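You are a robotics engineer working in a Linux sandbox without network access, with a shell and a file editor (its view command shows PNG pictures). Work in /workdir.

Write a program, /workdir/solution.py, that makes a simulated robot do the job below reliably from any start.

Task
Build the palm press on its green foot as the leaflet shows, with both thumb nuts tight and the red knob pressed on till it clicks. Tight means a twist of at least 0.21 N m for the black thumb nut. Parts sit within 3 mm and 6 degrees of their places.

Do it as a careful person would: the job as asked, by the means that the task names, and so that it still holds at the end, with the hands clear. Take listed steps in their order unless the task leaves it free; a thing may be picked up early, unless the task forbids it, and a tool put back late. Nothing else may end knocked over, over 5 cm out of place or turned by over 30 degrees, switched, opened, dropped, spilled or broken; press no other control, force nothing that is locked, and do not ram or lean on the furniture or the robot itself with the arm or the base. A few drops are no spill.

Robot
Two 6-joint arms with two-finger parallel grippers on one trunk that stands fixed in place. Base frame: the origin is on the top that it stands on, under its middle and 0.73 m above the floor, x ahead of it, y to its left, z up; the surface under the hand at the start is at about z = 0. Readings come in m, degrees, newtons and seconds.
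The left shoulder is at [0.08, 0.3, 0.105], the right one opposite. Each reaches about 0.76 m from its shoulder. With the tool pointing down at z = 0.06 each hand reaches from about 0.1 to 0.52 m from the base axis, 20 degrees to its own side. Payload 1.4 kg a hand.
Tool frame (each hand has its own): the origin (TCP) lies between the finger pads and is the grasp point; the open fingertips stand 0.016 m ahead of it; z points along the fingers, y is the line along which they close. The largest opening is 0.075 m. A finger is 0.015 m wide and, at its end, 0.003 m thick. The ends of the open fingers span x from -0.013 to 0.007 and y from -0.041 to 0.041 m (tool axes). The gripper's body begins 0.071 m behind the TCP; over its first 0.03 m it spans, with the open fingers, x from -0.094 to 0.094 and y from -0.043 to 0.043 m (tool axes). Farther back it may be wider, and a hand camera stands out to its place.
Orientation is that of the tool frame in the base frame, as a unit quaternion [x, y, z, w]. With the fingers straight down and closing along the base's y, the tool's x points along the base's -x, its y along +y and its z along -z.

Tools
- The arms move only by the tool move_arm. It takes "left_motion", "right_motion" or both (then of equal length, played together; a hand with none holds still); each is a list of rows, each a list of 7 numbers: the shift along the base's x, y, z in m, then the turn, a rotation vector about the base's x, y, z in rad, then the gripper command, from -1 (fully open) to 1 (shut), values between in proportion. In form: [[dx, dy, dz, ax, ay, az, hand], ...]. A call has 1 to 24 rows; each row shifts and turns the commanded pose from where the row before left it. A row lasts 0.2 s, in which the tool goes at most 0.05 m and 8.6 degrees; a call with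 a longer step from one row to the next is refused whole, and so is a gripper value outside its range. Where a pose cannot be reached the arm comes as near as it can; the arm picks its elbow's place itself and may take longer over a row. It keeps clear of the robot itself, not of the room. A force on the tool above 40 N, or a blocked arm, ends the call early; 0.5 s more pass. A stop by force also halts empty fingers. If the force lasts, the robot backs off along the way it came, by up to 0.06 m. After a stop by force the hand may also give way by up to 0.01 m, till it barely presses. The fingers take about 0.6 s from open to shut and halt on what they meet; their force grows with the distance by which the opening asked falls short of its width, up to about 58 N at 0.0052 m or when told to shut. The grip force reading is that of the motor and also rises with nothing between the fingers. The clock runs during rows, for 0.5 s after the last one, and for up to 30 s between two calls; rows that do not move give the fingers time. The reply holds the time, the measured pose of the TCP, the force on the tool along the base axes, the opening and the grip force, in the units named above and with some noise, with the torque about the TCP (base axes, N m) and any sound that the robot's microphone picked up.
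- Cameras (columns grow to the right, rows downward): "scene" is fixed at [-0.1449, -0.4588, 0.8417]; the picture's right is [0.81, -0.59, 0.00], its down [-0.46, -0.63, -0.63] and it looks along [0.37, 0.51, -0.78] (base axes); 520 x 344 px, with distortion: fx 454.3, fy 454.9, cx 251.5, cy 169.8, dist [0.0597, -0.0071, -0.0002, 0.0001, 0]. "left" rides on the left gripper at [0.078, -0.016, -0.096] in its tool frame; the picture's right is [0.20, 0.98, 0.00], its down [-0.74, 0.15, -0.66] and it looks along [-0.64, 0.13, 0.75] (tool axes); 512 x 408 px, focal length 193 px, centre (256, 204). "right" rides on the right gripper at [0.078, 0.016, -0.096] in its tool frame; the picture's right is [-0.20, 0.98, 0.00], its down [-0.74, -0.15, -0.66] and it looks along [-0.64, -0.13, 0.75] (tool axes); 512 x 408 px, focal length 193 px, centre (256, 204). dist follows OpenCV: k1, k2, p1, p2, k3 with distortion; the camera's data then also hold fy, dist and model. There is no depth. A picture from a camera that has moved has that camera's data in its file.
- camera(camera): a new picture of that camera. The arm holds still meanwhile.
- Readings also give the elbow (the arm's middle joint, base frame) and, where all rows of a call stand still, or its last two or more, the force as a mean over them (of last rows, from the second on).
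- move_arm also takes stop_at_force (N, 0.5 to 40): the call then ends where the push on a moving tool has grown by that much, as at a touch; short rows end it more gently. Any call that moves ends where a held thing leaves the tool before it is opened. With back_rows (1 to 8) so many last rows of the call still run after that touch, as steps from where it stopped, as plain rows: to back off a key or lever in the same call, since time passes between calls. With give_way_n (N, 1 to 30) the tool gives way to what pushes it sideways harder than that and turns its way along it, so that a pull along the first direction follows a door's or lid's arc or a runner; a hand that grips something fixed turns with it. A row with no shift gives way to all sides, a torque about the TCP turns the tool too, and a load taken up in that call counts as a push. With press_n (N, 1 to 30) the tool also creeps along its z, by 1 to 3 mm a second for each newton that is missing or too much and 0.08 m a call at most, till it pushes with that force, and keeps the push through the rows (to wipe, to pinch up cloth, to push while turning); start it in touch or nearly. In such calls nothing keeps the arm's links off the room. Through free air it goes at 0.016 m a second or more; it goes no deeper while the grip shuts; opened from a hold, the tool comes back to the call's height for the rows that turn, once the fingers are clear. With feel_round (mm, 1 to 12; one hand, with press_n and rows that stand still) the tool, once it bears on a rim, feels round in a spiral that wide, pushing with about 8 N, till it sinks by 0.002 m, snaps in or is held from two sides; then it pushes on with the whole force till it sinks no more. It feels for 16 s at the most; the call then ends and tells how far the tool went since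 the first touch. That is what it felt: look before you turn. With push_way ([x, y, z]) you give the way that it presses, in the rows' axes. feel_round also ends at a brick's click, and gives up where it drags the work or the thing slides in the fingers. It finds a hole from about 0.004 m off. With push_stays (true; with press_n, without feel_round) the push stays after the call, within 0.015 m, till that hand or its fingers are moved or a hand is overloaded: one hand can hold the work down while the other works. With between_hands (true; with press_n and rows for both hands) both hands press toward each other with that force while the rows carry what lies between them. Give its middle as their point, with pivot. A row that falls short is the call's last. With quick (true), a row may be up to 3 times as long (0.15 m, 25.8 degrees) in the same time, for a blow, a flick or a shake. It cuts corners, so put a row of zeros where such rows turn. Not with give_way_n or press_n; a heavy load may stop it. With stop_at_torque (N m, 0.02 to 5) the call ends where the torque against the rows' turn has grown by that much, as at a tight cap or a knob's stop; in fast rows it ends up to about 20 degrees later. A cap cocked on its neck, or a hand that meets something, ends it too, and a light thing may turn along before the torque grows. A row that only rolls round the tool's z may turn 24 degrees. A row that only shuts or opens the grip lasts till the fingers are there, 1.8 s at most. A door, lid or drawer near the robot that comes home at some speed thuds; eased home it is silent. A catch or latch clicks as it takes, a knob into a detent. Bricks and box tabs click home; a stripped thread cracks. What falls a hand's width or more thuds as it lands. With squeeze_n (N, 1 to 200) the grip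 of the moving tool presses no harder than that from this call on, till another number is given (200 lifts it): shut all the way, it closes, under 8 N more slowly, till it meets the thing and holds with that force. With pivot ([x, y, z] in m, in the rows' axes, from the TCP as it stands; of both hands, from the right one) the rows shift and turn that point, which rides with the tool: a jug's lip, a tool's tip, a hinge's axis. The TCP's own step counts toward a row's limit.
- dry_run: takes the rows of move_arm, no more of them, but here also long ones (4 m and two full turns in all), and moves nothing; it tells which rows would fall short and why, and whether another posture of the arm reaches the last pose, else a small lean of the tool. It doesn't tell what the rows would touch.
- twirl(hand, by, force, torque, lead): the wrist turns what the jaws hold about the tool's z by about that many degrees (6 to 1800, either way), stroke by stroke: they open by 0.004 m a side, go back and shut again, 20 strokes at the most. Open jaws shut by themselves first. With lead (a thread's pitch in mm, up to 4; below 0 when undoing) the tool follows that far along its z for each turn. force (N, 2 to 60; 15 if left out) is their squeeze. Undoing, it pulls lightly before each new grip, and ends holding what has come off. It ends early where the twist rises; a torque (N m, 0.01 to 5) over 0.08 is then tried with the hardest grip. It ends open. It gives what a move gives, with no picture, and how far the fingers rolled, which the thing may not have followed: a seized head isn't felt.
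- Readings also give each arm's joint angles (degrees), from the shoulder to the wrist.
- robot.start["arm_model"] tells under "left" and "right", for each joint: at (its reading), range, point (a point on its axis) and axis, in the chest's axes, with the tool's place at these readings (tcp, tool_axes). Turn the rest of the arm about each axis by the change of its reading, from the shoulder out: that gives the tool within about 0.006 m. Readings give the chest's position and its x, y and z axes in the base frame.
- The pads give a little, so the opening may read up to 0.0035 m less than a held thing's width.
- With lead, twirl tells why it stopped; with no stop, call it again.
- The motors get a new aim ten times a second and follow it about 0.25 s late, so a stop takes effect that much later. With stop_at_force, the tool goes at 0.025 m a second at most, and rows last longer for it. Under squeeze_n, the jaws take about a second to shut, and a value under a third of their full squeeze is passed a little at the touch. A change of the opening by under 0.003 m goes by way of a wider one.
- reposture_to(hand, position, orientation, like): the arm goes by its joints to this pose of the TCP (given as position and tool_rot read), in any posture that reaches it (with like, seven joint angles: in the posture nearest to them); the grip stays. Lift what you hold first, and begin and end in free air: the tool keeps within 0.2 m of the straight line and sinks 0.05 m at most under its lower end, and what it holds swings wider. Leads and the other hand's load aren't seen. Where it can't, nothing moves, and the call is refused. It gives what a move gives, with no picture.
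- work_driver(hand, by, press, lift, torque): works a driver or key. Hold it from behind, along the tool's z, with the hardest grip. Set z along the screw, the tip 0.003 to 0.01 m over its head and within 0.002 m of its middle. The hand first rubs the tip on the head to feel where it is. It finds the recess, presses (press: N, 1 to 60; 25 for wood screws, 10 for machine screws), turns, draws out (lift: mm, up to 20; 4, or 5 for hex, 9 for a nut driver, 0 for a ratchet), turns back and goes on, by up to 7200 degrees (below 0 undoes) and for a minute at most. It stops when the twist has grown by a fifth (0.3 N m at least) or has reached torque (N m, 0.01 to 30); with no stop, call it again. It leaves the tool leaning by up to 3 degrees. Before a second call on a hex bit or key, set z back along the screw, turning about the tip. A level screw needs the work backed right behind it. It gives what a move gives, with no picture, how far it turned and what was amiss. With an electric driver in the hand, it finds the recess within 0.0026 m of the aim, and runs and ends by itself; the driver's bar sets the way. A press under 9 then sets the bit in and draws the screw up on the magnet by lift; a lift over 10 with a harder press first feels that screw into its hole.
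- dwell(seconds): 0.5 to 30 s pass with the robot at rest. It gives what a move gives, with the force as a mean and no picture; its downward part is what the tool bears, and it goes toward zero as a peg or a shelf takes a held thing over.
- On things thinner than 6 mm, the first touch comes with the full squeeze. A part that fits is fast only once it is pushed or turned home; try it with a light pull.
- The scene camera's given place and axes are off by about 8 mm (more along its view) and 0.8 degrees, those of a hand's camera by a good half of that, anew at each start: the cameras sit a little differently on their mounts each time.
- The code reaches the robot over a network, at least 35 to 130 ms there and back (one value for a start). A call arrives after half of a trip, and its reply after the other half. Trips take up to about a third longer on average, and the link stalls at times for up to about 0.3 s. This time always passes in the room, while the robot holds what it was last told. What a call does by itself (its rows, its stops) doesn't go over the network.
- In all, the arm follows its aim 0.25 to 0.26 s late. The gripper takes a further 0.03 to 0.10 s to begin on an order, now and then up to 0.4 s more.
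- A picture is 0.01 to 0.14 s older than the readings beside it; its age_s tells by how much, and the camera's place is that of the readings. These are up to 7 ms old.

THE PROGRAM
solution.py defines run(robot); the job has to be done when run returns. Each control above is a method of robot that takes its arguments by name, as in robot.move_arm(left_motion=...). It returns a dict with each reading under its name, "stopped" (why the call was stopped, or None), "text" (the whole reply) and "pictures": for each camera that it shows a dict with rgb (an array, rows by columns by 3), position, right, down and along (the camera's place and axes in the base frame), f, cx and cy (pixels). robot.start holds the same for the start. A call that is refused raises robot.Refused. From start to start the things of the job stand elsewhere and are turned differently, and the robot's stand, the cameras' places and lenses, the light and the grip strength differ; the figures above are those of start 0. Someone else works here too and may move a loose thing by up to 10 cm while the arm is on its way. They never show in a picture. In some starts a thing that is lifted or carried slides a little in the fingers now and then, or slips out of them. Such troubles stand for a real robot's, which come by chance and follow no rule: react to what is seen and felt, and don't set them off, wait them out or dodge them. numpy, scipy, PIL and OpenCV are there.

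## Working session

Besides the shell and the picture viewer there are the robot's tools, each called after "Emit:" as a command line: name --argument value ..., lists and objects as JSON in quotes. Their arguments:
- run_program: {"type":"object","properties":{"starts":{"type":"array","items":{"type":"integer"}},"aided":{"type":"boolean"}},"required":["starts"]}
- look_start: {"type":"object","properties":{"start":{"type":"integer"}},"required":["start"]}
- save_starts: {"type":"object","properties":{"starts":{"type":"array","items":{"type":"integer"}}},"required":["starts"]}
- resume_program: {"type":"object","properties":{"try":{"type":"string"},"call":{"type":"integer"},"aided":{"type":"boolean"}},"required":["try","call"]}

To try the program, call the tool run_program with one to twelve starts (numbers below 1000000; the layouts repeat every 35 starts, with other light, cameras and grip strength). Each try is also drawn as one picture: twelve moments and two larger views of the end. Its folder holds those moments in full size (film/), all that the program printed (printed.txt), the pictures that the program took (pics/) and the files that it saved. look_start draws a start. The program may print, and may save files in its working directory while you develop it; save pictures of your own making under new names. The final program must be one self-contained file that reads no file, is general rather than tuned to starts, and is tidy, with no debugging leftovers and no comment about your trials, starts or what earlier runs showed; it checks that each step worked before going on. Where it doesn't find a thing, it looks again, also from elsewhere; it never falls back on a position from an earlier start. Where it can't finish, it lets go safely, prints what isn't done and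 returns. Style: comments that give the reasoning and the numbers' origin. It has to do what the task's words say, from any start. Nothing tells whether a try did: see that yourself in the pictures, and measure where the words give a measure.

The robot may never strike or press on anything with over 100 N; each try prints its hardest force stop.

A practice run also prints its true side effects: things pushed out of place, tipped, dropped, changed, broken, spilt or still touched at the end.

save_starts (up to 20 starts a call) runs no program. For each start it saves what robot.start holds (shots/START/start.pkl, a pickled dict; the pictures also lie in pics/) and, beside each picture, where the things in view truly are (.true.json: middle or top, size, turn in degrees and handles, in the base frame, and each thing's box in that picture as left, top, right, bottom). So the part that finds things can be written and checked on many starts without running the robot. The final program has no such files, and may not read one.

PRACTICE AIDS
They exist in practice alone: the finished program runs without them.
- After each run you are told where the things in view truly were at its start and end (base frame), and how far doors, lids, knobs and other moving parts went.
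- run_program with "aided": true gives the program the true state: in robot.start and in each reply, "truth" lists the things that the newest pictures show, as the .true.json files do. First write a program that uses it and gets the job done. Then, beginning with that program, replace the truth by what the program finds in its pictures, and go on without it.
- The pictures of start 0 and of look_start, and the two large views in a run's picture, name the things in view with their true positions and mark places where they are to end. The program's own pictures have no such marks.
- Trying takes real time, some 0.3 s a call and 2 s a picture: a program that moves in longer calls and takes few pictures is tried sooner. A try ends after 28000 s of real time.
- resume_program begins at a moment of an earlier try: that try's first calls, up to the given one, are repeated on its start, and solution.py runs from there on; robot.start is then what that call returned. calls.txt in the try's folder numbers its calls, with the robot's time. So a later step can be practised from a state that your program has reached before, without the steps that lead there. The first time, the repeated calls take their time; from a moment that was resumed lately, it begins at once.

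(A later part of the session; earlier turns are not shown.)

```bash
cd /workdir && cat src/g_motion.py src/h_grasp.py
```

```text
# ---------------------------------------------------------------- moving about

def reachable_near(arm, tool):
    """Joints for the tool's place; where the wrist or the reach run out, it swings outward."""
    across = np.cross(tool[:3, 3] - arm.base, UP)
    for swing in DEG * np.arange(0, 60, 2):
        joints = arm.joints_for(pose(tool[:3, 3],
                                     turn(across / norm(across) * swing) @ tool[:3, :3]))
        if joints[3] <= HIGHEST[3] and joints[2] >= 28 * DEG:
            break
    return np.clip(joints, LOWEST, HIGHEST)


def straight(arm, start, end, spacing=0.02, swing=7 * DEG):
    """Joint angles along a straight line between two poses."""
    change = step_between(start, end)
    count = int(max(norm(change[:3]) / spacing, norm(change[3:]) / swing)) + 1
    return [reachable_near(arm, blend(start, end, (i + 1) / count)) for i in range(count)]


def route(arm, start, end, height):
    """Joint angles that lead up to a height, round the arm's base, and down to the end.

    The hand turns about the vertical, so that what it carries stays upright, and it turns
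    the way round that the roll joint allows.
    """
    tops = [raised(tool, max(0, height - tool[2, 3])) for tool in (start, end)]
    offsets = np.array([top[:3, 3] - arm.base for top in tops])
    polar = np.c_[norm(offsets[:, :2]), np.arctan2(offsets[:, 1], offsets[:, 0]), offsets[:, 2]]
    by_joints = (reachable_near(arm, tops[1]) - reachable_near(arm, tops[0]))[[0, 5]].sum()
    spin = np.arctan2(end[1, 1], end[0, 1]) - np.arctan2(start[1, 1], start[0, 1])
    spin += 2 * np.pi * np.round((by_joints - spin) / (2 * np.pi))
    rest = turn_of(start[:3, :3].T @ turn(-spin * UP) @ end[:3, :3])
    count = int(max(norm(offsets[1] - offsets[0]) / 0.035,
                    np.hypot(spin, norm(rest)) / (7 * DEG))) + 1
    path = straight(arm, start, tops[0], 0.035)
    for share in np.arange(1, count + 1) / count:
        out, bearing, up = polar[0] + share * (polar[1] - polar[0])
        path.append(reachable_near(arm, pose(
            arm.base + (out * np.cos(bearing), out * np.sin(bearing), up),
            turn(share * spin * UP) @ start[:3, :3] @ turn(share * rest))))
    return path + straight(arm, tops[1], end)


def point_slopes(arm, point):
    """How a point of the tool frame shifts with each joint's turn."""
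    tool, points, ways = chain(arm.base, arm.joints + arm.errors[0])
    return np.cross(ways, carry(tool, point) - points).T


def drive(arm, path, rest=0, learn=False, push=0.0):
    """Take the joints along a path, each aim lying ahead by what its friction holds back.

    Two rows of rest let the lag die away. In free air, what is then still missing can be
    learnt for the next move. A push adds the strain that presses the pads down that hard.
    """
    passed = turned_at = arm.joints
    sides, aims = np.zeros(6), []
    strain = -push * point_slopes(arm, PAD)[2] / STIFFNESS
    for joints in path + path[-1:] * rest:
        moving = abs(joints - passed) > 0.04 * DEG
        new_sides = np.where(moving, np.sign(joints - passed), sides)
        turned_at = np.where(new_sides != sides, passed, turned_at)
        passed, sides = np.where(moving, joints, passed), new_sides
        aims.append(joints + arm.lead(joints, sides) + strain)
    arm.target = path[-1]
    arm.send(arm.rows_through(aims))
    if learn:  # joints move in jerks of about 0.3 degrees, so shorter moves tell nothing
        missing = np.clip(arm.target - arm.joints, -0.5 * DEG, 0.5 * DEG)
        missing *= abs(passed - turned_at) > 0.35 * DEG
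        arm.trims += 0.3 * missing * [sides > 0, sides < 0]


def glide(arm, tool, speed=0.05, **options):
    """Go straight to a pose, at a speed in m/s."""
    drive(arm, straight(arm, arm.tool_for(arm.joints), tool, 0.2 * speed, 3 * DEG), **options)


def home_in(arm, point, place, within):
    """Nudge a point of the tool frame to a place; its height counts least.

    Each joint that moves adds its own jerk, so as few as possible do: the wrist's two light
    ones (with a level hand, the elbow for its pitch), and the shoulder only for the height.
    """
    weights = np.array([1, 1, 0.3])
    for count in range(12):
        miss = place - carry(arm.tool, point)
        if norm(miss * weights) < within + 0.06 * MM * count:
            note('homed', count, miss / MM)  #DBG
            return
        if count > 2 and norm(miss) > 6 * MM:
            break
        slopes, change = point_slopes(arm, point), np.zeros(6)
        used = [1, 3 if abs(slopes[2, 3]) < 0.75 * norm(slopes[:, 3]) else 2, 4]
        if abs(np.linalg.solve(slopes[:, used], miss)[0] * slopes[2, 1]) < MM:
            used = used[1:]
        change[used] = np.linalg.pinv(weights[:, None] * slopes[:, used]) @ (weights * miss)
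        change = np.clip(change, -2 * DEG, 2 * DEG) * (abs(change) > 0.07 * DEG)
        drive(arm, [arm.joints + change], rest=2, learn=True)
        note('  nudge', miss / MM, change / DEG, (arm.target - arm.joints) / DEG)  #DBG
    note('not homed', miss / MM, arm.trims / DEG)  #DBG
    if norm(place - carry(arm.tool, point)) > 3.5 * MM:
        raise Failed(f"the {arm.name} hand does not get where it is sent")


def set_opening(arm, opening, rows=3, **options):
    arm.grip = float(np.clip(1 - 2 * opening / WIDEST, -1, 1))
    arm.send([arm.aim] * rows, **options)


def link_gap(bench, arm, joints, *but):
    """How near the wrist and the forearm, some 35 mm in radius, come to anything."""
    elbow, pitch, swing = carry(arm.stand(arm.errors), chain(arm.base, joints)[1][2:5])
    points = np.vstack([np.linspace(elbow, pitch, 12), np.linspace(pitch, swing, 4)])
    return bench.distance(points, *but).min() - 35 * MM


def clearance(bench, arm, joints):
    """How near the arm, its hand and its load would come to anything at these joint angles."""
    points = hand_surface(round(arm.opening, 2))
    if arm.held:
        points = np.vstack([points, carry(arm.in_hand, arm.held.hull)])
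    return min(bench.distance(carry(arm.tool_for(joints), points), arm.held).min(),
               link_gap(bench, arm, joints, arm.held))


def at_middle(arm, tool, height):
    """The tool's pose swung round the arm's base to the open space between mast and leaflet."""
    bearing = -30 * DEG * arm.side
    swing = bearing - np.arctan2(*(tool[:3, 3] - arm.base)[1::-1])
    place = arm.base * (1, 1, 0) + turn(bearing * UP) @ [0.23, 0, height]
    return pose(place, turn(swing * UP) @ tool[:3, :3])


def safety(bench, arm, path):
    """The share of the wanted clearance that a path keeps: 20 mm, or less near a tight end."""
    gaps = np.array([clearance(bench, arm, joints) for joints in path])
    places = np.array([chain(arm.base, joints)[0][:2, 3] for joints in path])
    wanted = np.minimum(0.02, np.minimum(*(gaps[end] - MM + 0.2 * norm(places - places[end])
                                           for end in (0, -1))))
    return 1 - (np.maximum(wanted - gaps, 0) / np.maximum(wanted, 4 * MM)).max()


def travel(bench, arm, end, **options):
    """Go over everything to a pose: directly if that is clear, else higher or by the middle."""
    start = arm.goal
    lowest = carry(start @ arm.in_hand, arm.held.hull)[:, 2].min() if arm.held else np.inf
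    hanging = max(start[2, 3] - lowest, 16 * MM)
    low = hanging + 0.025 + max(thing.top for thing in bench.things(arm.held))
    best = 0.3, None
    for height, detour in itertools.product((low, low + 0.05, low + 0.1), (False, True)):
        stops = [start, end]
        if detour:
            stops[1:1] = [at_middle(arm, tool, height) for tool in (start, end)]
        path = [joints for pair in zip(stops, stops[1:]) for joints in route(arm, *pair, height)]
        share = safety(bench, arm, [arm.target] + path)
        if share > best[0] and arm.can_follow(path):
            best = share, path
            if share > 0.8:
                break
    note('travel', arm.name, end[:3, 3], 'safety', best[0], len(best[1] or []), height, detour)  #DBG
    if best[1] is None:
        raise Failed(f"the {arm.name} arm has no clear way")
    drive(arm, best[1], **options)


# ---------------------------------------------------------------- choosing a grasp

Handling = collections.namedtuple("Handling", "width holds home entry approach")
Grasp = collections.namedtuple("Grasp", "merit part arm in_hand lift put")

# For each part in mm: its width where it is gripped; heights on it for the pads, best first;
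# and the heights of its underside where it belongs, where it meets its seat on the way down,
# and where it is clear of all that stands round the seat.
HANDLING = {kind: Handling(*(MM * np.array(size) for size in sizes)) for kind, sizes in {
    "die": (26, [23, 12, 4], 10, 18, 25),
    "sleeve": (22, [50, 66], 18, 123, 130),
    "bridge": (36, [14, 18, 3], 93, 123, 130),
    "nut": (30, [15, 18, 11, 1], 116.5, 123, 130),
    "spring": (23, [19, 29], 109, 117, 124),
    "ram": (28, [86], 57, 117, 146),
    "knob": (42, [21, 26, 17], 147, 158, 165)}.items()}
BRIDGE_HOLDS = MM * np.array([0, -25, 25, -50, 50])  # along its length
SPARE, RELEASE = 14 * MM, 8 * MM  # the opening beyond a part's width, to take it and to let go
# At about 15 degrees the pads lie under the wrist, which then bears a push best.
BEST_TILT = 15 * DEG
# Tilts at which a part may be let go on the bench, best first. Squat ones right themselves.
STOPOVER_TILTS = {"die": [[0], [-15, 15], [-90, 90, -78, 78, -102, 102]],
                  "nut": [[0], [-15, 15], [-90, 90, -82, 82, -98, 98]],
                  "knob": [[0], [-10, 10], [-60, 60, -75, 75]],
                  "spring": [[0], [-10, 10]], "bridge": [[0], [-90, 90]]}
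STROKE_STEP = 7.5 * DEG  # what one row turns a nut by


def holding(hold, tilt):
    """A part's pose in the tool frame. The hand tilts about the line between the pads."""
    axes = hand_axes(0, tilt)
    return inverse(pose(hold - axes @ PAD, axes))


def look_alikes(part, frame):
    """The poses of a part that cannot be told from this one."""
    frames = [spun(frame, angle * DEG) for angle in range(0, 360, 10)]
    if part.kind in ("sleeve", "spring") and abs(frame[2, 2]) < 0.5:
        frames += [each @ pose(part.height * UP, turn([np.pi, 0, 0])) for each in frames]
    return frames[::18] if part.kind == "bridge" else frames


@functools.lru_cache(maxsize=None)
def hand_round(kind, spare):
    """Points on the hand, open round a part and shut on it, and their distance from the pads."""
    shut = hand_surface(HANDLING[kind].width)
    points = np.vstack([hand_surface(HANDLING[kind].width + spare),
                        shut[(shut[:, 2] < -15 * MM) & (shut[:, 2] > -58 * MM)]])
    return points, norm(points - PAD)


def hand_room(bench, part, tool, spare):
    """The room for the hand at a part: 0 is none, 1 is ample.

    Errors of angle count the more, the farther a point of the hand is from the pads.
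    """
    hand, far = hand_round(part.kind, spare)
    gaps = bench.distance(carry(tool, hand), part)
    return ((gaps - 0.5 * MM - 0.02 * far) / (2.5 * MM + 0.09 * far)).min()


def best_pose(bench, arm, part, frames, in_hand, rise, spare, least=0.0):
    """Of some poses, the best to hold a part in, and up to a height above it.

    Returns (merit, pose). A merit of 1 means ample room for hand and joints; what does not
    beat the least one is passed over.
    """
    hand, options = hand_round(part.kind, spare)[0], []
    for frame in frames:
        tool = frame @ inverse(in_hand)
        if (hand @ tool[2, :3]).min() + tool[2, 3] < 0:
            continue
        low, high = arm.joints_for(tool), arm.joints_for(raised(tool, rise))
        reach = min(spare_angle(low), spare_angle(high)) / (6 * DEG) + 0.2
        ease = 1 - 0.03 * abs(low[5]) - 0.1 * abs(low[4]) - abs(tool[2, 1])
        if any(abs(low - joints).max() < 12 * DEG for joints in arm.barred):
            ease *= 0.2
        options.append((min(reach, ease), frame, tool, low))
    best = 0, None
    for bound, frame, tool, low in sorted(options, key=lambda option: -option[0]):
        if bound <= max(best[0], least):
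            break
        room = hand_room(bench, part, tool, spare)
        if room > 0:
            room = min(room, link_gap(bench, arm, low, part) / 0.02)
        merit = bound * min(1, np.tanh(1.5 * room) / 0.9)
        if merit > max(best[0], least):
            best = merit, frame
    return best


def choose_grasp(bench, arms, part, goals, rise):
    """The grasp that best serves both to lift a part and to lower it into one of some poses."""
    fallen = 0 if part.upright else np.arccos(part.frame[2, 2])
    tilts = {way * fallen + tilt * DEG for way in (-1, 1)
             for tilt in range(-40, 61, 10 if part.upright else 4)}
    ways = [((1 - 0.12 * rank - 6 * abs(along)) * (0.3 + 0.7 * np.exp(-abs(tilt - BEST_TILT) / 3)),
             holding([along, 0, height], tilt))
            for rank, height in enumerate(HANDLING[part.kind].holds) for tilt in sorted(tilts)
            for along in (BRIDGE_HOLDS if part.kind == "bridge" else [0])]
    best = Grasp(0, part, None, None, None, None)
    for (liking, in_hand), arm in itertools.product(sorted(ways, key=lambda way: -way[0]), arms):
        if liking <= best.merit:
            break
        up, lift = best_pose(bench, arm, part, look_alikes(part, part.frame), in_hand, 0.03,
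                             SPARE, best.merit / liking)
        if up:
            down, put = best_pose(bench, arm, part, goals, in_hand, rise, RELEASE,
                                  best.merit / liking / up)
            if down:
                best = Grasp(liking * up * down, part, arm, in_hand, lift, put)
    return best


def grasp_for_seat(bench, arms, part, seat):
    sizes = HANDLING[part.kind]
    return choose_grasp(bench, arms, part, look_alikes(part, seat), sizes.approach - sizes.home)


def grasp_for_stopover(bench, arms, part):
    """A grasp to stand a part on open bench; one that is upside down first goes on its side."""
    for tilts in STOPOVER_TILTS.get(part.kind, [[0]]):
        grasp = choose_grasp(bench, arms, part, bench.stopovers(part, arms, tilts), 0.03)
        if grasp.merit or part.upright:
            break
    return grasp


def next_grasp(bench, arms, parts, seat):
    """What to move next to get one of the parts onto its seat, and whether it goes right there.

    If no grasp serves well at both ends, the part or one in its way is first set down elsewhere.
    """
    def direct():
        return max((grasp_for_seat(bench, arms, part, seat) for part in parts),
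                   key=lambda grasp: grasp.merit)

    best = first = direct()
    value = first.merit
    for part in sorted(bench.loose(), key=lambda part: norm(part.place - first.part.place)):
        if value > 0.25:
            break
        grasp, frame = grasp_for_stopover(bench, arms, part), part.frame
        share = 0.2 if part.kind == "ram" else 0.5  # a detour is a risk, the more with the tall ram
        if share * grasp.merit > value:
            part.frame = grasp.put
            worth = share * min(grasp.merit, direct().merit)
            part.frame = frame
            if worth > value:
                best, value = grasp, worth
    if value == 0:
        raise Failed(f"no hand can get at the {parts[0].kind}")
    return best, best is first


def press_would_hide(bench, arms, part):
    """Whether a part that is at hand now would be hard to get at beside the finished press."""
    def ease():
        return choose_grasp(bench, arms, part, look_alikes(part, part.frame), 0.03).merit

    bench.fixed.append(Thing("press", bench.foot.frame))
    later = ease()
    bench.fixed.pop()
    return later < 0.15 and ease() > max(3 * later, 0.08)


def choose_stroke(bench, arms, nut, sinking):
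    """The arm and the tool's poses for the longest clockwise stroke about a nut's axis."""
    best = 0, None, []
    for arm, tilt in itertools.product(arms, DEG * np.arange(0, 31, 5)):
        def possible(tool, arm=arm):
            joints = arm.joints_for(tool)
            return (spare_angle(joints) > 0 and link_gap(bench, arm, joints) > 0.015
                    and hand_room(bench, nut, raised(tool, -sinking), SPARE) > 0.25)

        bearing = np.arctan2(*(nut.place - arm.base)[1::-1])
        on_nut = inverse(holding(HANDLING["nut"].holds[0] * UP, tilt))
        tools = [spun(pose(nut.place), bearing - count * STROKE_STEP) @ on_nut
                 for count in range(-18, 19)]
        for good, stroke in itertools.groupby(tools, possible):
            stroke = list(stroke)
            merit = good * len(stroke) * (1 - tilt)  # an upright hand has more pad on the nut
            if merit > best[0]:
                best = merit, arm, stroke
    return best[1:]
```

```bash
cd /workdir && cat src/i_job.py
```

```text
# ---------------------------------------------------------------- the job

# Joint angles of the left arm; the right one mirrors them. The lookouts together show the
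# whole bench from above, with the hand high up and well inside the bench's edges.
RAISED = DEG * np.array([0, -15, 97, 80, 0, 0])
PARKED = DEG * np.array([10, -38, 100, 45, 0, 0])
LOOKOUTS = DEG * np.array([
    (-15, -15, 97, 80, 0, 0), (-40, -15, 97, 84, 0, -60), (5, 0, 82, 84, 0, -40),
    (-10, -15, 97, 84, 20, -75), (-10, -25, 105, 84, 20, -110), (-50, -25, 105, 84, -20, 40),
    (-30, 0, 82, 84, 0, 75), (-15, -25, 105, 84, -20, 110), (20, -15, 97, 84, -20, 110),
    (20, -15, 97, 84, -20, 40)])
# How freely a fit may move a part in the fingers, which centre it and square it along y,
# and a part whose place is known but for the calibration's last errors.
HELD = [1.5 * MM, 0.3 * MM, 1.5 * MM, 0.3 * DEG, 2 * DEG, 0.3 * DEG]
KNOWN = [0.8 * MM, 0.8 * MM, 0.5 * MM, 0.1 * DEG, 0.1 * DEG, 0.2 * DEG]
WELL_MET = 0.2  # a part that is there has a third or more of its edges met, bare bench a tenth

# The leaflet's steps: the part, and how far along the foot its seat lies.
STEPS = [("die", 0), ("sleeve", -0.05), ("sleeve", 0.05), ("bridge", 0), ("nut", -0.05),
         ("nut", 0.05), ("spring", 0), ("ram", 0), ("knob", 0)]
RECEIVERS = {"nut": "bridge", "spring": "bridge", "ram": "bridge", "knob": "ram"}  # else the foot
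THREAD_PITCH, THREAD_LENGTH = 1.25 * MM, 7.5 * MM
# Joint friction alone reads as a twist of up to 0.12 N m. A squeeze of 15 N slips at about
# 0.23 N m, so it runs a nut down without harm. Tight is the task's 0.21, that friction and a margin.
SEATED_TWIST, TIGHT_TWIST, RUNNING_SQUEEZE, FULL_SQUEEZE = 0.17, 0.4, 15, 200


class Job:
    """The two arms at work on the bench, one at a time while the other is parked."""

    def __init__(self, robot):
        self.arms = [Arm(robot, name) for name in ("left", "right")]
        self.bench = None

    def park(self):
        parked = self.arm.mirrored(PARKED)
        if abs(self.arm.aim - parked).max() > 5 * DEG:
            travel(self.bench, self.arm, self.arm.tool_for(parked))

    def use(self, arm):
        if arm is not self.arm:
            self.park()
            self.arm = arm

    # ------------------------------------------------------------ looking

    def survey(self):
        """Look over the bench, calibrate the arms on the foot, and find the parts."""
        views = []
        for arm in self.arms:
            arm.send(arm.rows_through([arm.joints + DEG * np.array([0, -10, 0, 3, 0, 0]), RAISED]))
            arm.restate_aim(arm.mirrored(LOOKOUTS[0]))
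        for arm in self.arms:
            for joints in arm.mirrored(LOOKOUTS):
                drive(arm, [joints], rest=2)
                views.append(arm.look())
            drive(arm, [arm.mirrored(PARKED)])
            measure_bench_colour(arm, views[-len(LOOKOUTS):])
        foot = spot_foot(views)

        def surely_clear(arm, joints):
            tool = arm.tool_for(joints)
            front = carry(tool, hand_surface(WIDEST))[:, 0].max()
            return (front < max(foot.place[0] + 0.06, 0.44) and tool[0, 3] > 0.14
                    and arm.side * tool[1, 3] > -0.14)

        for arm in self.arms:
            for joints in viewpoints(arm, foot.place + 0.03 * UP, 7, surely_clear):
                path = route(arm, arm.goal, arm.tool_for(joints), 0.17)
                if arm.can_follow(path):
                    drive(arm, path, rest=2, learn=True)
                    views.append(arm.look())
            drive(arm, route(arm, arm.goal, arm.tool_for(arm.mirrored(PARKED)), 0.17))
        agreeing = calibrate(self.arms, views, foot)
        note('calibrated', agreeing, foot.frame[:2])  #DBG
        self.bench = Bench(views, foot)
        self.bench.find_missing(views)

    def search(self):
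        """Look for the parts whose place is unknown: first where they were, then all over."""
        bench, views = self.bench, []
        missing = [part for part in bench.parts if part.frame is None]
        spots = [part.lost_near * (1, 1, 0) for part in missing if part.lost_near is not None]
        spots += [np.array([x, bench.foot.place[1] + y, 0]) for x in (0.42, 0.14, 0.28)
                  for y in (0.09, -0.09, 0.27, -0.27)]
        for spot in spots:
            if all(part.frame is not None for part in bench.parts):
                return
            self.use(min(self.arms, key=lambda arm: abs(norm(spot - arm.base) - 0.33)))
            set_opening(self.arm, WIDEST, 1)
            for joints in viewpoints(self.arm, spot + 0.03 * UP, 3,
                                     lambda arm, joints: clearance(bench, arm, joints) > 0.025, lowest=0.14):
                travel(bench, self.arm, self.arm.tool_for(joints), rest=2)
                views.append(self.arm.look())
            bench.find_missing(views)
        if any(part.frame is None for part in bench.parts):
            raise Failed("not found")

    def measure(self, view, thing, spreads, reaches=(4, 3, 2, 2), about=None, start=None):
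        """A thing's pose by one view, and the share of its edges that are met there."""
        moved, met = fit_thing(Thing(thing.kind, thing.frame if start is None else start), [view],
                               spreads, reaches, self.bench.things(thing), about)
        if start is None: note('measure', thing.kind, (step_between(thing.frame, moved.frame) / ([MM] * 3 + [DEG] * 3)).round(1), met, debug_view(view, moved))  #DBG
        return moved.frame, met

    def measure_held(self, view):
        """Measure the part in the fingers; it may have slid down or swung between the pads."""
        arm, part = self.arm, self.arm.held
        pads = arm.tool @ pose(PAD)
        slides = [pose(-down * MM * UP) for down in (0, 4, 8)] + [
            pads @ step([aside * MM, 0, 0, 0, swing * DEG, 0]) @ inverse(pads)
            for aside, swing in ((-4, 0), (4, 0), (0, -7), (0, 7))]
        fits = [self.measure(view, part, HELD, (8, 6, 4, 3, 2, 2), pads,
                             slide @ arm.tool @ arm.in_hand) for slide in slides]
        part.frame, met = max(fits, key=lambda fit: fit[1] * (1.2 if fit is fits[0] else 1))
        note('held', part.kind, (step_between(arm.tool @ arm.in_hand, part.frame) / ([MM] * 3 + [DEG] * 3)).round(1), np.round([f[1] for f in fits], 2), debug_view(view, part))  #DBG
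        if not arm.grips(part) or met < WELL_MET:
            raise Failed(f"the {part.kind} is not seen in the fingers")
        arm.in_hand = inverse(arm.tool) @ part.frame

    @staticmethod
    def lose(part, why):
        part.lost_near, part.frame, part.fitted = part.middle, None, False
        return Failed(f"the {part.kind} {why}")

    # ------------------------------------------------------------ handling

    def above(self, part, tool, gap):
        """The tool's pose, raised till the fingertips are by a gap higher than the part."""
        return raised(tool, part.top + gap + 16 * MM - tool[2, 3])

    def pick(self, grasp):
        self.use(grasp.arm)
        arm, part, on_part = self.arm, grasp.part, inverse(grasp.in_hand)
        part.frame = grasp.lift
        arm.barred.append(arm.joints_for(part.frame @ on_part))
        set_opening(arm, HANDLING[part.kind].width + SPARE, 1, squeeze_n=FULL_SQUEEZE)
        travel(self.bench, arm, self.above(part, part.frame @ on_part, 0.02), rest=2, learn=True)
        part.frame, met = self.measure(arm.look(), part, STANDING, (6, 4, 3, 2, 2))
        if met < WELL_MET or norm(part.place - grasp.lift[:3, 3]) > 6 * MM:
            raise self.lose(part, "is no longer where it was")
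        tool = part.frame @ on_part
        if not arm.can_follow(straight(arm, arm.goal, tool)):
            raise Failed(f"the {arm.name} arm would meet the robot at the {part.kind}")
        glide(arm, self.above(part, tool, 6 * MM), 0.04, rest=2, learn=True)
        glide(arm, tool, rest=2, learn=True)
        home_in(arm, PAD, carry(tool, PAD), 0.7 * MM)
        arm.in_hand = inverse(arm.tool) @ part.frame
        arm.in_hand[1, 3] = 0
        set_opening(arm, 0, 4)
        note('gripped', part.kind, arm.opening / MM, arm.reply[arm.name + '_finger_force'])  #DBG
        if not arm.grips(part):
            raise self.lose(part, "was missed by the fingers")
        arm.held = part
        glide(arm, raised(arm.goal, 0.03), 0.06, rest=1)
        self.measure_held(arm.look())
        arm.barred.pop()

    def let_go(self, frame, spreads):
        """Open, draw back, and see that the part stays in this pose."""
        arm, part = self.arm, self.arm.held
        drive(arm, [arm.joints])  # a strained arm would jump as the fingers open
        arm.held, part.frame = None, frame
        set_opening(arm, HANDLING[part.kind].width + RELEASE)
        glide(arm, self.above(part, arm.goal, 0.02), rest=1)
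        seen, met = self.measure(arm.look(), part, spreads, (6, 4, 3, 2, 2))
        if met < WELL_MET:
            raise self.lose(part, "has not stayed where it was put")
        return seen

    def set_down(self, frame):
        """Leave the held part on the bench; a squat one may then tip onto its nearest face."""
        arm, part = self.arm, self.arm.held
        travel(self.bench, arm, raised(frame, 0.012) @ inverse(arm.in_hand), rest=2, learn=True)
        self.measure_held(arm.look())
        glide(arm, raised(frame, 4 * MM) @ inverse(arm.in_hand), 0.02, rest=2, learn=True)
        glide(arm, raised(frame, -MM) @ inverse(arm.in_hand), 0.01, rest=1)
        part.frame = self.let_go(frame, STANDING)

    def start_in(self, seat):
        """Bring the held part to its seat and start it there; returns the seat as it is seen.

        The part is dipped 6 mm by the shoulder alone. If it stays up on the rim, which the soft
        arm feels as a few newtons, it is lifted and dipped again a little to the side.
        """
        arm, part, bench = self.arm, self.arm.held, self.bench
        sizes = HANDLING[part.kind]
        depth, rise = sizes.entry - sizes.home, sizes.approach - sizes.home
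        receiver = next(thing for thing in bench.things()
                        if thing.kind == RECEIVERS.get(part.kind, "foot"))
        travel(bench, arm, raised(seat, rise + 8 * MM) @ inverse(arm.in_hand))
        for attempt in range(9):
            if attempt % 3 == 0:
                glide(arm, raised(seat, rise) @ inverse(arm.in_hand), 0.02, rest=2,
                      learn=attempt == 0)
                if attempt == 0: checkpoint(self, 'hover', part.kind, seat)  #DBG
                view = arm.look()
                self.measure_held(view)
                seen = self.measure(view, receiver, KNOWN)[0] @ inverse(receiver.frame) @ seat
            tip = arm.in_hand[:3, 3]
            sink = point_slopes(arm, tip)[:, 1]
            aside = turn(2.4 * attempt * UP)[0] * 0.5 * MM * np.sqrt(attempt)  # a sunflower spiral
            hover = pose(depth * UP + aside + 4 * MM * sink / sink[2]) @ seen
            glide(arm, hover @ inverse(arm.in_hand), rest=2, learn=attempt == 0)
            home_in(arm, tip, hover[:3, 3], 0.4 * MM)
            note('hover', self.short_of(seen) / MM, turn_of(arm.tool @ arm.in_hand @ inverse(seen)) / DEG)  #DBG
            drive(arm, [arm.joints - np.eye(6)[1] * down * MM / sink[2] for down in range(2, 11, 2)],
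                  rest=1)
            note('tap', part.kind, attempt, self.short_of(seen) / MM, depth / MM, arm.reply[arm.name + '_wrist_force'])  #DBG
            if self.short_of(seen)[2] < depth - 3 * MM:
                return seen
        raise Failed(f"the {part.kind} does not go in")

    def short_of(self, seat):
        return (self.arm.tool @ self.arm.in_hand - seat)[:3, 3]

    def press_on(self, seat):
        """Press the knob ever harder till it clicks, then let the spring lift the ram again."""
        arm = self.arm
        for force in range(3, 37, 3):
            if "snap" in arm.heard or "click" in arm.heard:
                break
            below = raised(seat, self.short_of(seat)[2] - 2 * MM)
            drive(arm, [arm.joints_for(below @ inverse(arm.in_hand))], rest=1, push=force)
            note('press', force, self.short_of(seat) / MM, arm.reply[arm.name + '_wrist_force'], arm.heard)  #DBG
        else:
            raise Failed("the knob has not clicked")

    def put_in(self, seat):
        arm, part = self.arm, self.arm.held
        arm.barred.append(arm.joints_for(seat @ inverse(arm.in_hand)))
        arm.heard = ""
        seen = self.start_in(seat)
        if part.kind == "knob":
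            self.press_on(seen)
        for push in (0, 4, 8):
            glide(arm, raised(seen, -MM) @ inverse(arm.in_hand), 0.04, rest=1, push=push)
            note('home', part.kind, push, self.short_of(seen) / MM, arm.reply[arm.name + '_wrist_force'])  #DBG
            if self.short_of(seen)[2] > 2 * MM:
                self.measure_held(arm.look())
            if self.short_of(seen)[2] < 2.5 * MM:
                break
        else:
            raise Failed(f"the {part.kind} sticks above its seat")
        part.fitted = True
        self.let_go(seat, KNOWN)

    def screw(self, nut):
        """Run a nut down with a light grip, then tighten it in small steps with the hardest."""
        top = HANDLING["nut"].home
        arm, stroke = choose_stroke(self.bench, self.arms, nut, nut.place[2] - top + THREAD_LENGTH)
        if len(stroke) < 5:
            raise Failed("there is no room to turn the nut")
        note('stroke', arm.name, len(stroke), np.arccos(-stroke[0][2, 2]) / DEG)  #DBG
        self.use(arm)
        opening, begun_at = HANDLING["nut"].width + SPARE, nut.place[2]

        def path(tools, lower=0.0):
            return [arm.joints_for(raised(tool, nut.place[2] - begun_at - lower)) for tool in tools]

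        set_opening(arm, opening, 1)
        travel(self.bench, arm, self.above(nut, stroke[0], 0.01))
        glide(arm, stroke[0], 0.04, rest=2, learn=True)
        turns, seated, tight = 0, False, False
        while not tight and turns < 9:
            set_opening(arm, 0, 1 + 3 * seated, squeeze_n=FULL_SQUEEZE if seated else RUNNING_SQUEEZE)
            if not arm.grips(nut):
                raise Failed("the fingers have missed the nut")
            rows = 1 if seated else len(stroke) // 2
            twists = []  #DBG
            for done in range(1, len(stroke), rows):
                tools = stroke[done:done + rows]
                # For its first turn the nut is pressed down a little, so that the thread takes.
                drive(arm, path(tools, 1.5 * MM * (turns < 1)), rest=int(seated))
                turns += len(tools) * STROKE_STEP / (2 * np.pi)
                nut.frame[2, 3] = max(begun_at - turns * THREAD_PITCH, top - THREAD_LENGTH)
                twist = arm.reply[arm.name + "_torque"][2]
                twists.append(twist)  #DBG
                if twist >= (TIGHT_TWIST if seated else SEATED_TWIST):
                    tight, seated = seated, True
                    break
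            note('turned', turns, twists, arm.opening / MM, arm.reply[arm.name + '_finger_force'], (arm.tool - arm.goal)[:3, 3] / MM)  #DBG
            drive(arm, [arm.joints])
            set_opening(arm, opening, 1 + seated)
            if not tight:
                drive(arm, path(stroke[:done + rows][::-1]))
        glide(arm, self.above(nut, arm.goal, 0.02))
        arm.restate_aim(arm.target)  # so many rows add up to an error of about half a degree
        nut.frame[2, 3] = top - THREAD_LENGTH
        seen, met = self.measure(arm.look(), nut, KNOWN)
        if not tight or met < WELL_MET:
            raise Failed("a nut has not come down tight on the bridge")

    def recover(self):
        """After a mishap: draw the hand back, and set down what it still holds."""
        arm, part = self.arm, self.arm.held
        if part and not arm.grips(part):
            part.frame, arm.held = arm.tool @ arm.in_hand, None
            print(self.lose(part, "has slipped out of the fingers"))
        if not arm.held and arm.grip == 1:
            set_opening(arm, arm.opening + RELEASE)
        glide(arm, raised(arm.tool, 0.04))
        arm.restate_aim(arm.target)
        checkpoint(self, 'trouble')  #DBG
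        if arm.held:
            tilts = sum(STOPOVER_TILTS.get(part.kind, [[0]]), [])
            frame = best_pose(self.bench, arm, part, self.bench.stopovers(part, self.arms, tilts),
                              arm.in_hand, 0.03, RELEASE)[1]
            self.set_down(frame)

    def persist(self, action, *arguments):
        """Repeat an action till it reports that it is done, recovering from each mishap."""
        trouble = None
        for _ in range(8):
            try:
                if trouble:
                    self.recover()
                    trouble = None
                self.search()
                if action(*arguments):
                    for arm in self.arms:
                        arm.barred.clear()
                    return
            except Failed as mishap:
                trouble = mishap
                print(trouble)
                note('TROUBLE', trouble)  #DBG
        raise Failed("too many mishaps")

    def bring(self, kind, seat):
        """Make one move toward getting a part of this kind onto its seat; True once it is there."""
        bench = self.bench
        if any(part.fitted and norm(part.place - seat[:3, 3]) < 3 * MM and part.kind == kind
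               for part in bench.parts):
            return True
        hidden = [part for part in bench.loose() if part.kind in RECEIVERS and kind not in RECEIVERS
                  and norm(part.place - bench.foot.place) < 0.15
                  and press_would_hide(bench, self.arms, part)]
        grasp, direct = hidden and grasp_for_stopover(bench, self.arms, hidden[0]), False
        if not (grasp and grasp.merit):
            grasp, direct = next_grasp(bench, self.arms,
                                       [part for part in bench.loose() if part.kind == kind], seat)
        note('grasp', grasp.part.kind, grasp.merit, grasp.arm.name, carry(inverse(grasp.in_hand), PAD) / MM, np.arctan2(grasp.in_hand[2, 0], -grasp.in_hand[2, 2]) / DEG, direct or grasp.put[:3, 3])  #DBG
        self.pick(grasp)
        if direct:
            self.put_in(grasp.put)
        else:
            self.set_down(grasp.put)
        return direct

    def fit(self, kind, along):
        seat = self.bench.foot.frame @ pose([along, 0, HANDLING[kind].home])
        self.persist(self.bring, kind, seat)
        if kind == "nut":
            nut = min(self.bench.parts, key=lambda part: norm(part.place - seat[:3, 3]))
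            checkpoint(self, 'screw', along)  #DBG
            self.persist(lambda: self.screw(nut) or True)
```

```bash
cd /workdir && cat dev.py build.py e2.py off.py t17.py t18.py ed.py n.sh tx.py
```

```text
# ======== development wrapper
import pickle as _pk, time as _time, os as _os, traceback as _tb
np.set_printoptions(precision=3, suppress=True, linewidth=200)
_LOG = []; _T0 = _time.time(); _NOTES = [None]; _TRUTH = {}; _CLOCK = [0]
def note(*a):
    s = '[%d %.0fs] ' % (_call(), _CLOCK[0]) + ' '.join('%.3f' % x if isinstance(x, (float, np.floating)) else str(x).replace('\n', '') for x in a)
    if _NOTES[0]: _NOTES[0].write(s + '\n'); _NOTES[0].flush()
    else: print(s)
_KIND = {'brass nest die':'die','spacer sleeve':'sleeve','green press bridge':'bridge','return spring':'spring','steel ram':'ram','black thumb nut':'nut','red palm knob':'knob'}
_BASE = [0]
def _call(): return _BASE[0] + len(_LOG) - 1
def _named():
    import sys, types
    if 'sol_dev' not in sys.modules:
        m = sys.modules['sol_dev'] = types.ModuleType('sol_dev')
        for k, v in list(globals().items()):
            if isinstance(v, type) and v.__module__ == Job.__module__ or k in ('Handling', 'Grasp'): setattr(m, k, v)
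        for v in list(vars(m).values()):
            if isinstance(v, type): v.__module__ = 'sol_dev'
def checkpoint(job, *what):
    if _NOTES[0]:
        _named(); _pk.dump((job, what), open('ck%03d.pkl' % _call(), 'wb')); note('CK', *what[:2])
def restore(robot, path):
    _named(); job, what = _pk.load(open('/workdir/' + path, 'rb')); _BASE[0] = int(path[-7:-4])
    for arm in job.arms: arm.robot = robot
    return job, what
def debug_view(view, thing):
    """save a zoomed overlay; return the truth of that kind"""
    if not _NOTES[0]: return ''
    p = visible_edges(view, thing)[0]
    if len(p):
        u = view.project(p); c = (u.min(0) + u.max(0)) / 2; S = 300 / (np.ptp(u, axis=0).max() + 30)
        im = cv2.warpAffine(view.rgb[..., ::-1], np.array([[S, 0, 150 - S * c[0]], [0, S, 150 - S * c[1]]]), (300, 300), flags=cv2.INTER_CUBIC)
        for x, y in np.rint((u - c) * S + 150).astype(int): im[y - 1:y + 1, x - 1:x + 1] = (0, 255, 255)
        _os.makedirs('dbg', exist_ok=True); cv2.imwrite('dbg/%03d_%s.png' % (_call(), thing.kind), im)
    return [(t['centre'], t.get('tilt')) for t in _LOG[-1][2].get('truth') or [] if _KIND.get(t['name']) == thing.kind and norm(t['centre'][:2] - thing.place[:2]) < 0.04]
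class _Rec:
    def __init__(s, r): s._r = r; s.start = r.start; s.Refused = r.Refused; _LOG.append(('start', {}, r.start)); s.truth = r.start.get('truth')
    def __reduce__(s): return (str, ('robot',))
    def __getattr__(s, n):
        def f(**k):
            try: r = getattr(s._r, n)(**k)
            except s.Refused as e:
                _LOG.append((n, k, str(e))); note('REFUSED', n, e); raise
            _LOG.append((n, k, r)); _CLOCK[0] = r.get('clock', _CLOCK[0]); s.truth = r.get('truth')
            extra = {a: b for a, b in r.items() if b and not a.startswith(('left', 'right', 'chest')) and a not in ('text', 'clock', 'pictures', 'truth', 'taken') and not a.startswith(('stopped in', 'stops so', 'dry'))}
            if extra: note('REPLY', n, extra)
            return r
        return f
_run = run
def run(robot):
    _NOTES[0] = open('notes.txt', 'w')
    try: _run(_Rec(robot))
    except BaseException:
        note(_tb.format_exc().replace('\n', ' | ')); print(_tb.format_exc()[-500:])
    finally:
        note('END real', _time.time() - _T0, 'cpu', _time.process_time()); _pk.dump(_LOG, open('log.pkl', 'wb'))
import sys,glob
mode=sys.argv[1]
s=''.join(open(f).read() for f in sorted(glob.glob('/workdir/src/*.py')))
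if mode=='final':
    open('/workdir/solution.py','w').write('\n'.join(l for l in s.split('\n') if '#DBG' not in l).rstrip()+'\n')
else:
    s+=''.join(open(f).read() for f in sys.argv[2:])+open('/workdir/dev.py').read()
    open('/workdir/sol_dev.py','w').write(s)
    if mode=='dev': open('/workdir/solution.py','w').write(s)
def run(robot):
    job = Job(robot)
    job.survey()
    for kind, x in STEPS:
        checkpoint(job, 'before', kind, x)
        job.fit(kind, x)
    checkpoint(job, 'end')
    job.park()
import pickle,json,sys,time,glob
import sol_dev
from sol_dev import *
from mont import mont
KIND={'brass nest die':'die','spacer sleeve':'sleeve','green press bridge':'bridge','return spring':'spring','steel ram':'ram','black thumb nut':'nut','red palm knob':'knob'}
class Fake:
    def __init__(s,start): s.start=start
    def __reduce__(s): return (str,('robot',))
def load(d,upto=None):
    """replay a log: arms, views (with .truth, .call), truth list"""
    L=pickle.load(open(d+'/log.pkl','rb'))[:upto]
    R=Fake(L[0][2]); arms={n:Arm(R,n) for n in ('left','right')}; views=[]; truth={}
    for i,(n,k,r) in enumerate(L):
        if isinstance(r,str): continue
        for t in r.get('truth') or []: truth[t['name'],tuple(t['centre'])]=t
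        if n=='move_arm':
            for a in arms.values():
                if a.name+'_motion' in k:
                    T=chain(a.base,a.aim)[0]
                    for row in k[a.name+'_motion']: T=pose(T[:3,3]+row[:3],turn(row[3:6])@T[:3,:3])
                    a.aim=unchain(a.base,T); a.take_reading(r)
        elif n=='reposture_to':
            a=arms[k['hand']]; a.aim=unchain(a.base,pose(k['position'],Rotation.from_quat(k['orientation']).as_matrix())); a.take_reading(r)
        elif n=='camera' and k['camera'] in arms:
            v=View(arms[k['camera']],r['pictures'][k['camera']]); v.truth=r.get('truth'); v.call=i; views.append(v)
    return list(arms.values()),views,list(truth.values())
def draw(v,things,col=(0,255,255),S=1,im=None,frame=None,others=()):
    if im is None: im=cv2.resize(v.rgb[...,::-1],None,fx=S,fy=S,interpolation=cv2.INTER_CUBIC)
    for t in things:
        p,_=visible_edges(v,t,others)
        for u in v.project(p,frame): 
            x,y=np.rint((u+.5)*S-.5).astype(int)
            if 0<=x<im.shape[1] and 0<=y<im.shape[0]: im[y,x]=col
    return im
def to_room(foot,truth,true_foot=None):
    h=np.array([t for t in truth if t['name']=='ram holder'][0]['centre'])+(-.1,.215,0); h[2]=0
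    if abs(h[1]-foot.place[1])>0.04: h[1]+=round((foot.place[1]-h[1])/0.12)*0.12
    return foot.frame@inverse(pose(h,turn(90*DEG*UP)))
def ck(run,call=None):
    import os
    fs=sorted(glob.glob('runs/%s/ck*.pkl'%run),key=lambda f:int(f.split('ck')[-1][:-4]))
    if call is not None: fs=[f for f in fs if int(f.split('ck')[-1][:-4])<=call]
    return pickle.load(open(fs[-1],'rb'))
def log(run): return pickle.load(open('runs/%s/log.pkl'%run,'rb'))
def replay(run,upto=None):
    """views of a run with its own calibration; job of the last checkpoint; truth->room"""
    job,_=ck(run,upto); arms,views,truth=load('runs/'+run,upto)
    for a,b in zip(arms,job.arms): a.errors,a.bench_colour=b.errors,b.bench_colour
    for v in views: v.follow_calibration()
    return job,views,to_room(job.bench.foot,truth)
def zoom(v,point,half=40,S=4,things=()):
    u=np.rint(v.project(point)).astype(int); im=draw(v,things,S=S)
    im=cv2.copyMakeBorder(im,*[half*S]*4,cv2.BORDER_CONSTANT)
    return np.ascontiguousarray(im[max(u[1],0)*S:(max(u[1],0)+2*half)*S,max(u[0],0)*S:(max(u[0],0)+2*half)*S])
from off import *
for s in map(int,sys.argv[1:]):
    arms,views,foot,truth=pickle.load(open('tmp/S%d.pkl'%s,'rb')); foot=Thing('foot',foot.frame); T=to_room(foot,truth)
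    t0=time.time(); b=Bench(views,foot); C=b.find_missing(views,False); out=[]
    for met,share,th in C:
        e=min([norm(carry(T,t['centre'])[:2]-th.middle[:2]) for t in truth if KIND.get(t['name'])==th.kind]+[1])
        out.append((s,th.kind,met,share,e,th.middle))
    pickle.dump((out,b.wall-foot.place[1],b.fronts,[p[0]==0 for p in b.patches],time.time()-t0),open('tmp/F%d.pkl'%s,'wb'))
from off import *
F=[pickle.load(open('tmp/F%d.pkl'%s,'rb')) for s in range(35)]
print('wall',np.round([f[1] for f in F],2),'time',np.mean([f[4] for f in F]))
A=sum([f[0] for f in F],[])
for k in LOOKS:
    t=[a for a in A if a[1]==k and a[4]<.006]; f=sorted([a for a in A if a[1]==k and a[4]>=.006],key=lambda a:-a[2])
    print(k,len({(a[0],tuple((a[5]*20).round())) for a in t}),'met',np.percentile([a[2] for a in t],[0,10,50]).round(2),'share',np.percentile([a[3] for a in t],[0,10,50]).round(2),'err',np.percentile([a[4]/MM for a in t],[50,100]).round(1))
    for a in f[:5]: print('    false',a[0],'%.2f %.2f %.3f'%a[2:5],a[5].round(2))
def sub(f,a,b):
    import glob; f=glob.glob('/workdir/src/'+f+'*')[0]
    s=open(f).read(); assert s.count(a)==1,(f,a,s.count(a)); open(f,'w').write(s.replace(a,b))
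n () 
{ 
    grep -v nudge runs/$1/notes.txt | grep -v "CK \|REPLY move_arm {'stopped" | awk -F'[][ ]' -v a=$2 -v b=$3 '$2>=a && $2<=b' | cut -c1-${4:-150}
}
import pickle,sys
L=pickle.load(open('runs/%s/log.pkl'%sys.argv[1],'rb'))
for i in map(int,sys.argv[2:]):
    n,k,r=L[i]
    arm=[a for a in ('left','right') if a+'_motion' in k]
    print(i,n,' | '.join(l for l in (r if isinstance(r,str) else r['text']).split('\n') if not l.startswith(('left_','right_','chest','clock')) and 'joints allow' not in l or arm and l.startswith((arm[0]+'_pos',arm[0]+'_wrist',arm[0]+'_joint')))[:520])
```

View /workdir/start0/pics/000_scene.png

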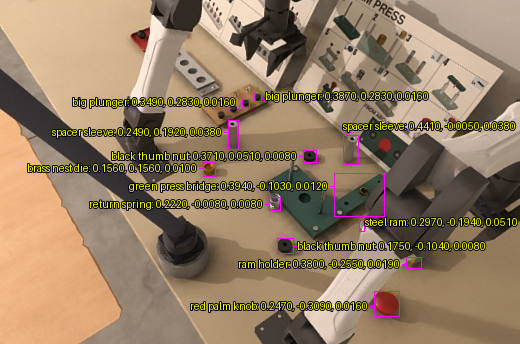

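```bash
cd /workdir && cat lay3.py t15.py t16.py t6.py t2.py; ls tmp | tr '\n' ' ' | cut -c1-1500; du -sh runs; df -h . | tail -1
```

```text
import json,numpy as np,collections
K={'brass nest die':'die','spacer sleeve':'slv','green press bridge':'bri','return spring':'spr','steel ram':'ram','black thumb nut':'nut','red palm knob':'kno','ram holder':'HOLD'}
for s in range(35):
    th={}
    for c in ['scene','left','right']:
        for t in json.load(open(f'shots/{s}/pics/000_{c}.true.json'))['things']:
            th[(t['name'],tuple(t.get('centre',[])))]=t
    l=sorted((K[t['name']],t['centre'],t.get('tilt'),t.get('yaw')) for t in th.values() if t['name'] in K)
    print(s,len(l),' '.join('%s(%d,%d%s)'%(k,c[0]*1000,c[1]*1000,',y%d'%y if k=='bri' else '') for k,c,t,y in l))
# dataset of all close views with truth: tmp/D_<run>.pkl = (bench, arms, [(view, kind, dbg)], T)
from off import *
for d in sys.argv[1:]:
    run=d.split('/')[-1]
    try: job,views,T=replay(run)
    except Exception as e: print(run,e); continue
    V={v.call:v for v in views}; out=[]
    for f in sorted(glob.glob(d+'/dbg/*.png')):
        c,kind=f.split('/')[-1][:-4].split('_'); c=int(c)
        if c in V: out.append((V[c],kind))
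    pickle.dump((job.bench,sorted(out,key=lambda o:o[0].call),T),open('tmp/D_%s.pkl'%run,'wb'))
# accuracy of single-view measures against truth, from perturbed priors
from off import *
MID={'die':10,'sleeve':37.5,'bridge':12,'nut':7.5,'spring':7.5,'ram':50.5,'knob':16}
rng=np.random.default_rng(0); R=collections.defaultdict(list); bad=[]
kinds=sys.argv[1].split(',') if len(sys.argv)>1 else MID
for f in sorted(glob.glob('tmp/D_*')):
    b,out,T=pickle.load(open(f,'rb')); foot=Thing('foot',b.foot.frame); cnt=collections.Counter()
    for v,kind in out:
        if kind not in kinds: continue
        tool=v.arm.tool_at(v.posture,v.arm.errors)
        ts=[t for t in v.truth if KIND.get(t['name'])==kind and norm(carry(T,t['centre'])[:2]-tool[:2,3])<.06 and t.get('tilt',0)<=3]
        if not ts: continue
        t=ts[0]; F=T@pose(t['centre']-MID[kind]*MM*UP,turn(t['yaw']*DEG*UP))
        held=abs(v.opening+1.5*MM-HANDLING[kind].width)<3*MM; cnt[kind,held]+=1
        if cnt[kind,held]>(4 if kind=='spring' else 2): continue
        P=F if kind=='bridge' else spun(F,rng.uniform(0,6.3))
        if held:
            y=carry(inverse(F),carry(tool,PAD))[2]; F=pose(-tool[:3,1]*carry(inverse(tool),carry(F,[0,0,y]))[1])@F; P=pose(F[:3,3]-P[:3,3])@P
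            ax=np.cross(tool[:3,1],UP)
            for mode,dz in (('held',rng.normal(0,.7)),('slid',rng.uniform(4,28))):
                th=Thing(kind,pose(ax*rng.normal(0,1.3)*MM+dz*MM*UP)@P); t0=time.time()
                G,met=locate_held(th,v,tool,[foot]); e=(G-F)[:3]@[0,0,MID[kind]*MM,1]/MM
                R[kind,mode].append((e@ax,e[2],met,time.time()-t0))
                if abs(e@ax)>3 or abs(e[2])>3: bad.append((f,v,kind,G,mode,e,met))
        else:
            for mode,d in (('rest',1.),('far',4.)):
                th=Thing(kind,pose(np.r_[np.clip(rng.normal(0,d,2),-8,8),0]*MM)@P); t0=time.time()
                G,met=locate_resting(th,[v],10*MM,[foot]); e=(G-F)[:3]@[0,0,MID[kind]*MM,1]/MM; ax=np.cross(tool[:3,1],UP)
                R[kind,mode].append((e@ax,e@tool[:3,1],met,time.time()-t0))
                if norm(e)>3: bad.append((f,v,kind,G,mode,e,met))
            th=Thing(kind,pose(tool[:3,1]*.05)@P); R[kind,'none'].append((0,0,locate_resting(th,[v],10*MM,[foot])[1],0))
for k in sorted(R):
    r=np.array(R[k]); print(*k,len(r),'mean',r[:,:2].mean(0).round(1),'sd',r[:,:2].std(0).round(1),'max',abs(r[:,:2]).max(0).round(1),'met',np.percentile(r[:,2],[0,10,50,90,100]).round(2),'t %.2f'%r[:,3].mean())
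print(len(bad))
if bad: mont([zoom(v,Thing(k,G).middle,50,3,[Thing(k,G)]) for f,v,k,G,m,e,met in bad[:12]],'tmp/m.png',4,1,['%s %d %s %s'%(f[6:-4],v.call,m,e.round()) for f,v,k,G,m,e,met in bad[:12]])
from off import *
sol_dev.note=lambda *a:None
def show(g): return '%s%3.0f'%(g.part.kind[:2],100*g.merit)+('%s%.0f/%.0f'%(g.arm.name[0],carry(inverse(g.in_hand),PAD)[2]/MM,np.arcsin(g.in_hand[2,0])/DEG) if 0<g.merit<.6 else '')
for s in sys.argv[1:]:
  arms,b=pickle.load(open('tmp/B%s.pkl'%s,'rb')); out=[]; t0=time.time()
  for p in b.parts:
    if p.kind in('nut','spring','ram','knob') and press_would_hide(b,arms,p):
        g=grasp_for_stopover(b,arms,p); out.append('EARLY '+show(g))
        if g.merit: p.frame=g.put; out[-1]+=str((p.place[:2]/MM).round())
  for kind,along in STEPS:
    z=HANDLING[kind]; seat=b.foot.frame@pose([along,0,z.home])
    for i in range(4):
        try: g,d=next_grasp(b,arms,[p for p in b.loose() if p.kind==kind],seat)
        except Failed as e: out.append('FAIL '+kind); p=[p for p in b.loose() if p.kind==kind][0]; break
        p=g.part; p.frame=g.put
        if g.merit<.6 or not d: out.append(show(g)+('' if d else '>'+str((p.place[:2]/MM).round())))
        if d: break
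    p.frame=seat;p.fitted=True
    if kind=='nut':
        p.frame=raised(seat,-THREAD_LENGTH)
  print(s,'%.0fs'%(time.time()-t0),'|'.join(out),flush=True)
# survey logs -> tmp/S<start>.pkl = (arms, views, foot, truth), calibrated
from off import *
sol_dev.note=lambda *a:None
for d in sys.argv[1:]:
    ck=sorted(glob.glob(d+'/ck*.pkl'))[0]; n=int(ck[-7:-4])
    arms,views,truth=load(d,n+1); job=pickle.load(open(ck,'rb'))[0]
    for a,b in zip(arms,job.arms): a.errors=b.errors; a.bench_colour=b.bench_colour; a.target=a.aim
    for v in views: v.follow_calibration()
    foot=job.bench.foot
    print(d[-7:],[l.split('calibrated')[1][:9] for l in open(d+'/notes.txt') if 'calibrated' in l],foot.place,end=' ')
    G=to_room(foot,truth)
    print([round(float(min([9]+[norm(carry(G,u['centre'])[:2]-t.place[:2]) for u in truth if KIND.get(u['name'])==t.kind])/MM),1) if t.frame is not None else None for t in job.bench.parts],'wall %.2f'%job.bench.wall, sum(u['name'] in KIND for u in truth))
    pickle.dump((arms,views,foot,truth),open('tmp/S%s.pkl'%d.split('start')[1],'wb'))
B0.pkl B1.pkl B10.pkl B11.pkl B12.pkl B13.pkl B14.pkl B15.pkl B16.pkl B17.pkl B18.pkl B19.pkl B2.pkl B20.pkl B21.pkl B22.pkl B23.pkl B24.pkl B25.pkl B26.pkl B27.pkl B28.pkl B29.pkl B3.pkl B30.pkl B31.pkl B32.pkl B33.pkl B34.pkl B4.pkl B5.pkl B6.pkl B7.pkl B8.pkl B9.pkl D_014_start0.pkl D_014_start1.pkl D_014_start10.pkl D_014_start11.pkl D_014_start2.pkl D_014_start3.pkl D_014_start4.pkl D_014_start5.pkl D_014_start6.pkl D_014_start7.pkl D_014_start8.pkl D_014_start9.pkl D_019_start10.pkl D_019_start12.pkl D_019_start16.pkl D_019_start20.pkl D_019_start21.pkl D_019_start22.pkl D_019_start23.pkl D_019_start25.pkl D_019_start27.pkl D_019_start31.pkl D_019_start5.pkl D_019_start9.pkl F0.pkl F1.pkl F10.pkl F11.pkl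 F12.pkl F13.pkl F14.pkl F15.pkl F16.pkl F17.pkl F18.pkl F19.pkl F2.pkl F20.pkl F21.pkl F22.pkl F23.pkl F24.pkl F25.pkl F26.pkl F27.pkl F28.pkl F29.pkl F3.pkl F30.pkl F31.pkl F32.pkl F33.pkl F34.pkl F4.pkl F5.pkl F6.pkl F7.pkl F8.pkl F9.pkl S0.pkl S1.pkl S10.pkl S11.pkl S12.pkl S13.pkl S14.pkl S15.pkl S16.pkl S17.pkl S18.pkl S19.pkl S2.pkl S20.pkl S21.pkl S22.pkl S23.pkl S24.pkl S25.pkl S26.pkl S27.pkl S28.pkl S29.pkl S3.pkl S30.pkl S31.pkl S32.pkl S33.pkl S34.pkl S4.pkl S5.pkl S6.pkl S7.pkl S8.pkl S9.pkl X.pkl a.png aims.pkl b.png cal.pkl cal2.pkl cal3.pkl dry.pkl fr2.pkl fr7.pkl keep.pkl l1.png l2.png m.png m1.png m2.png o1 o2 
7.9G	runs
/dev/vda        252G   12G   70G  15% /
```

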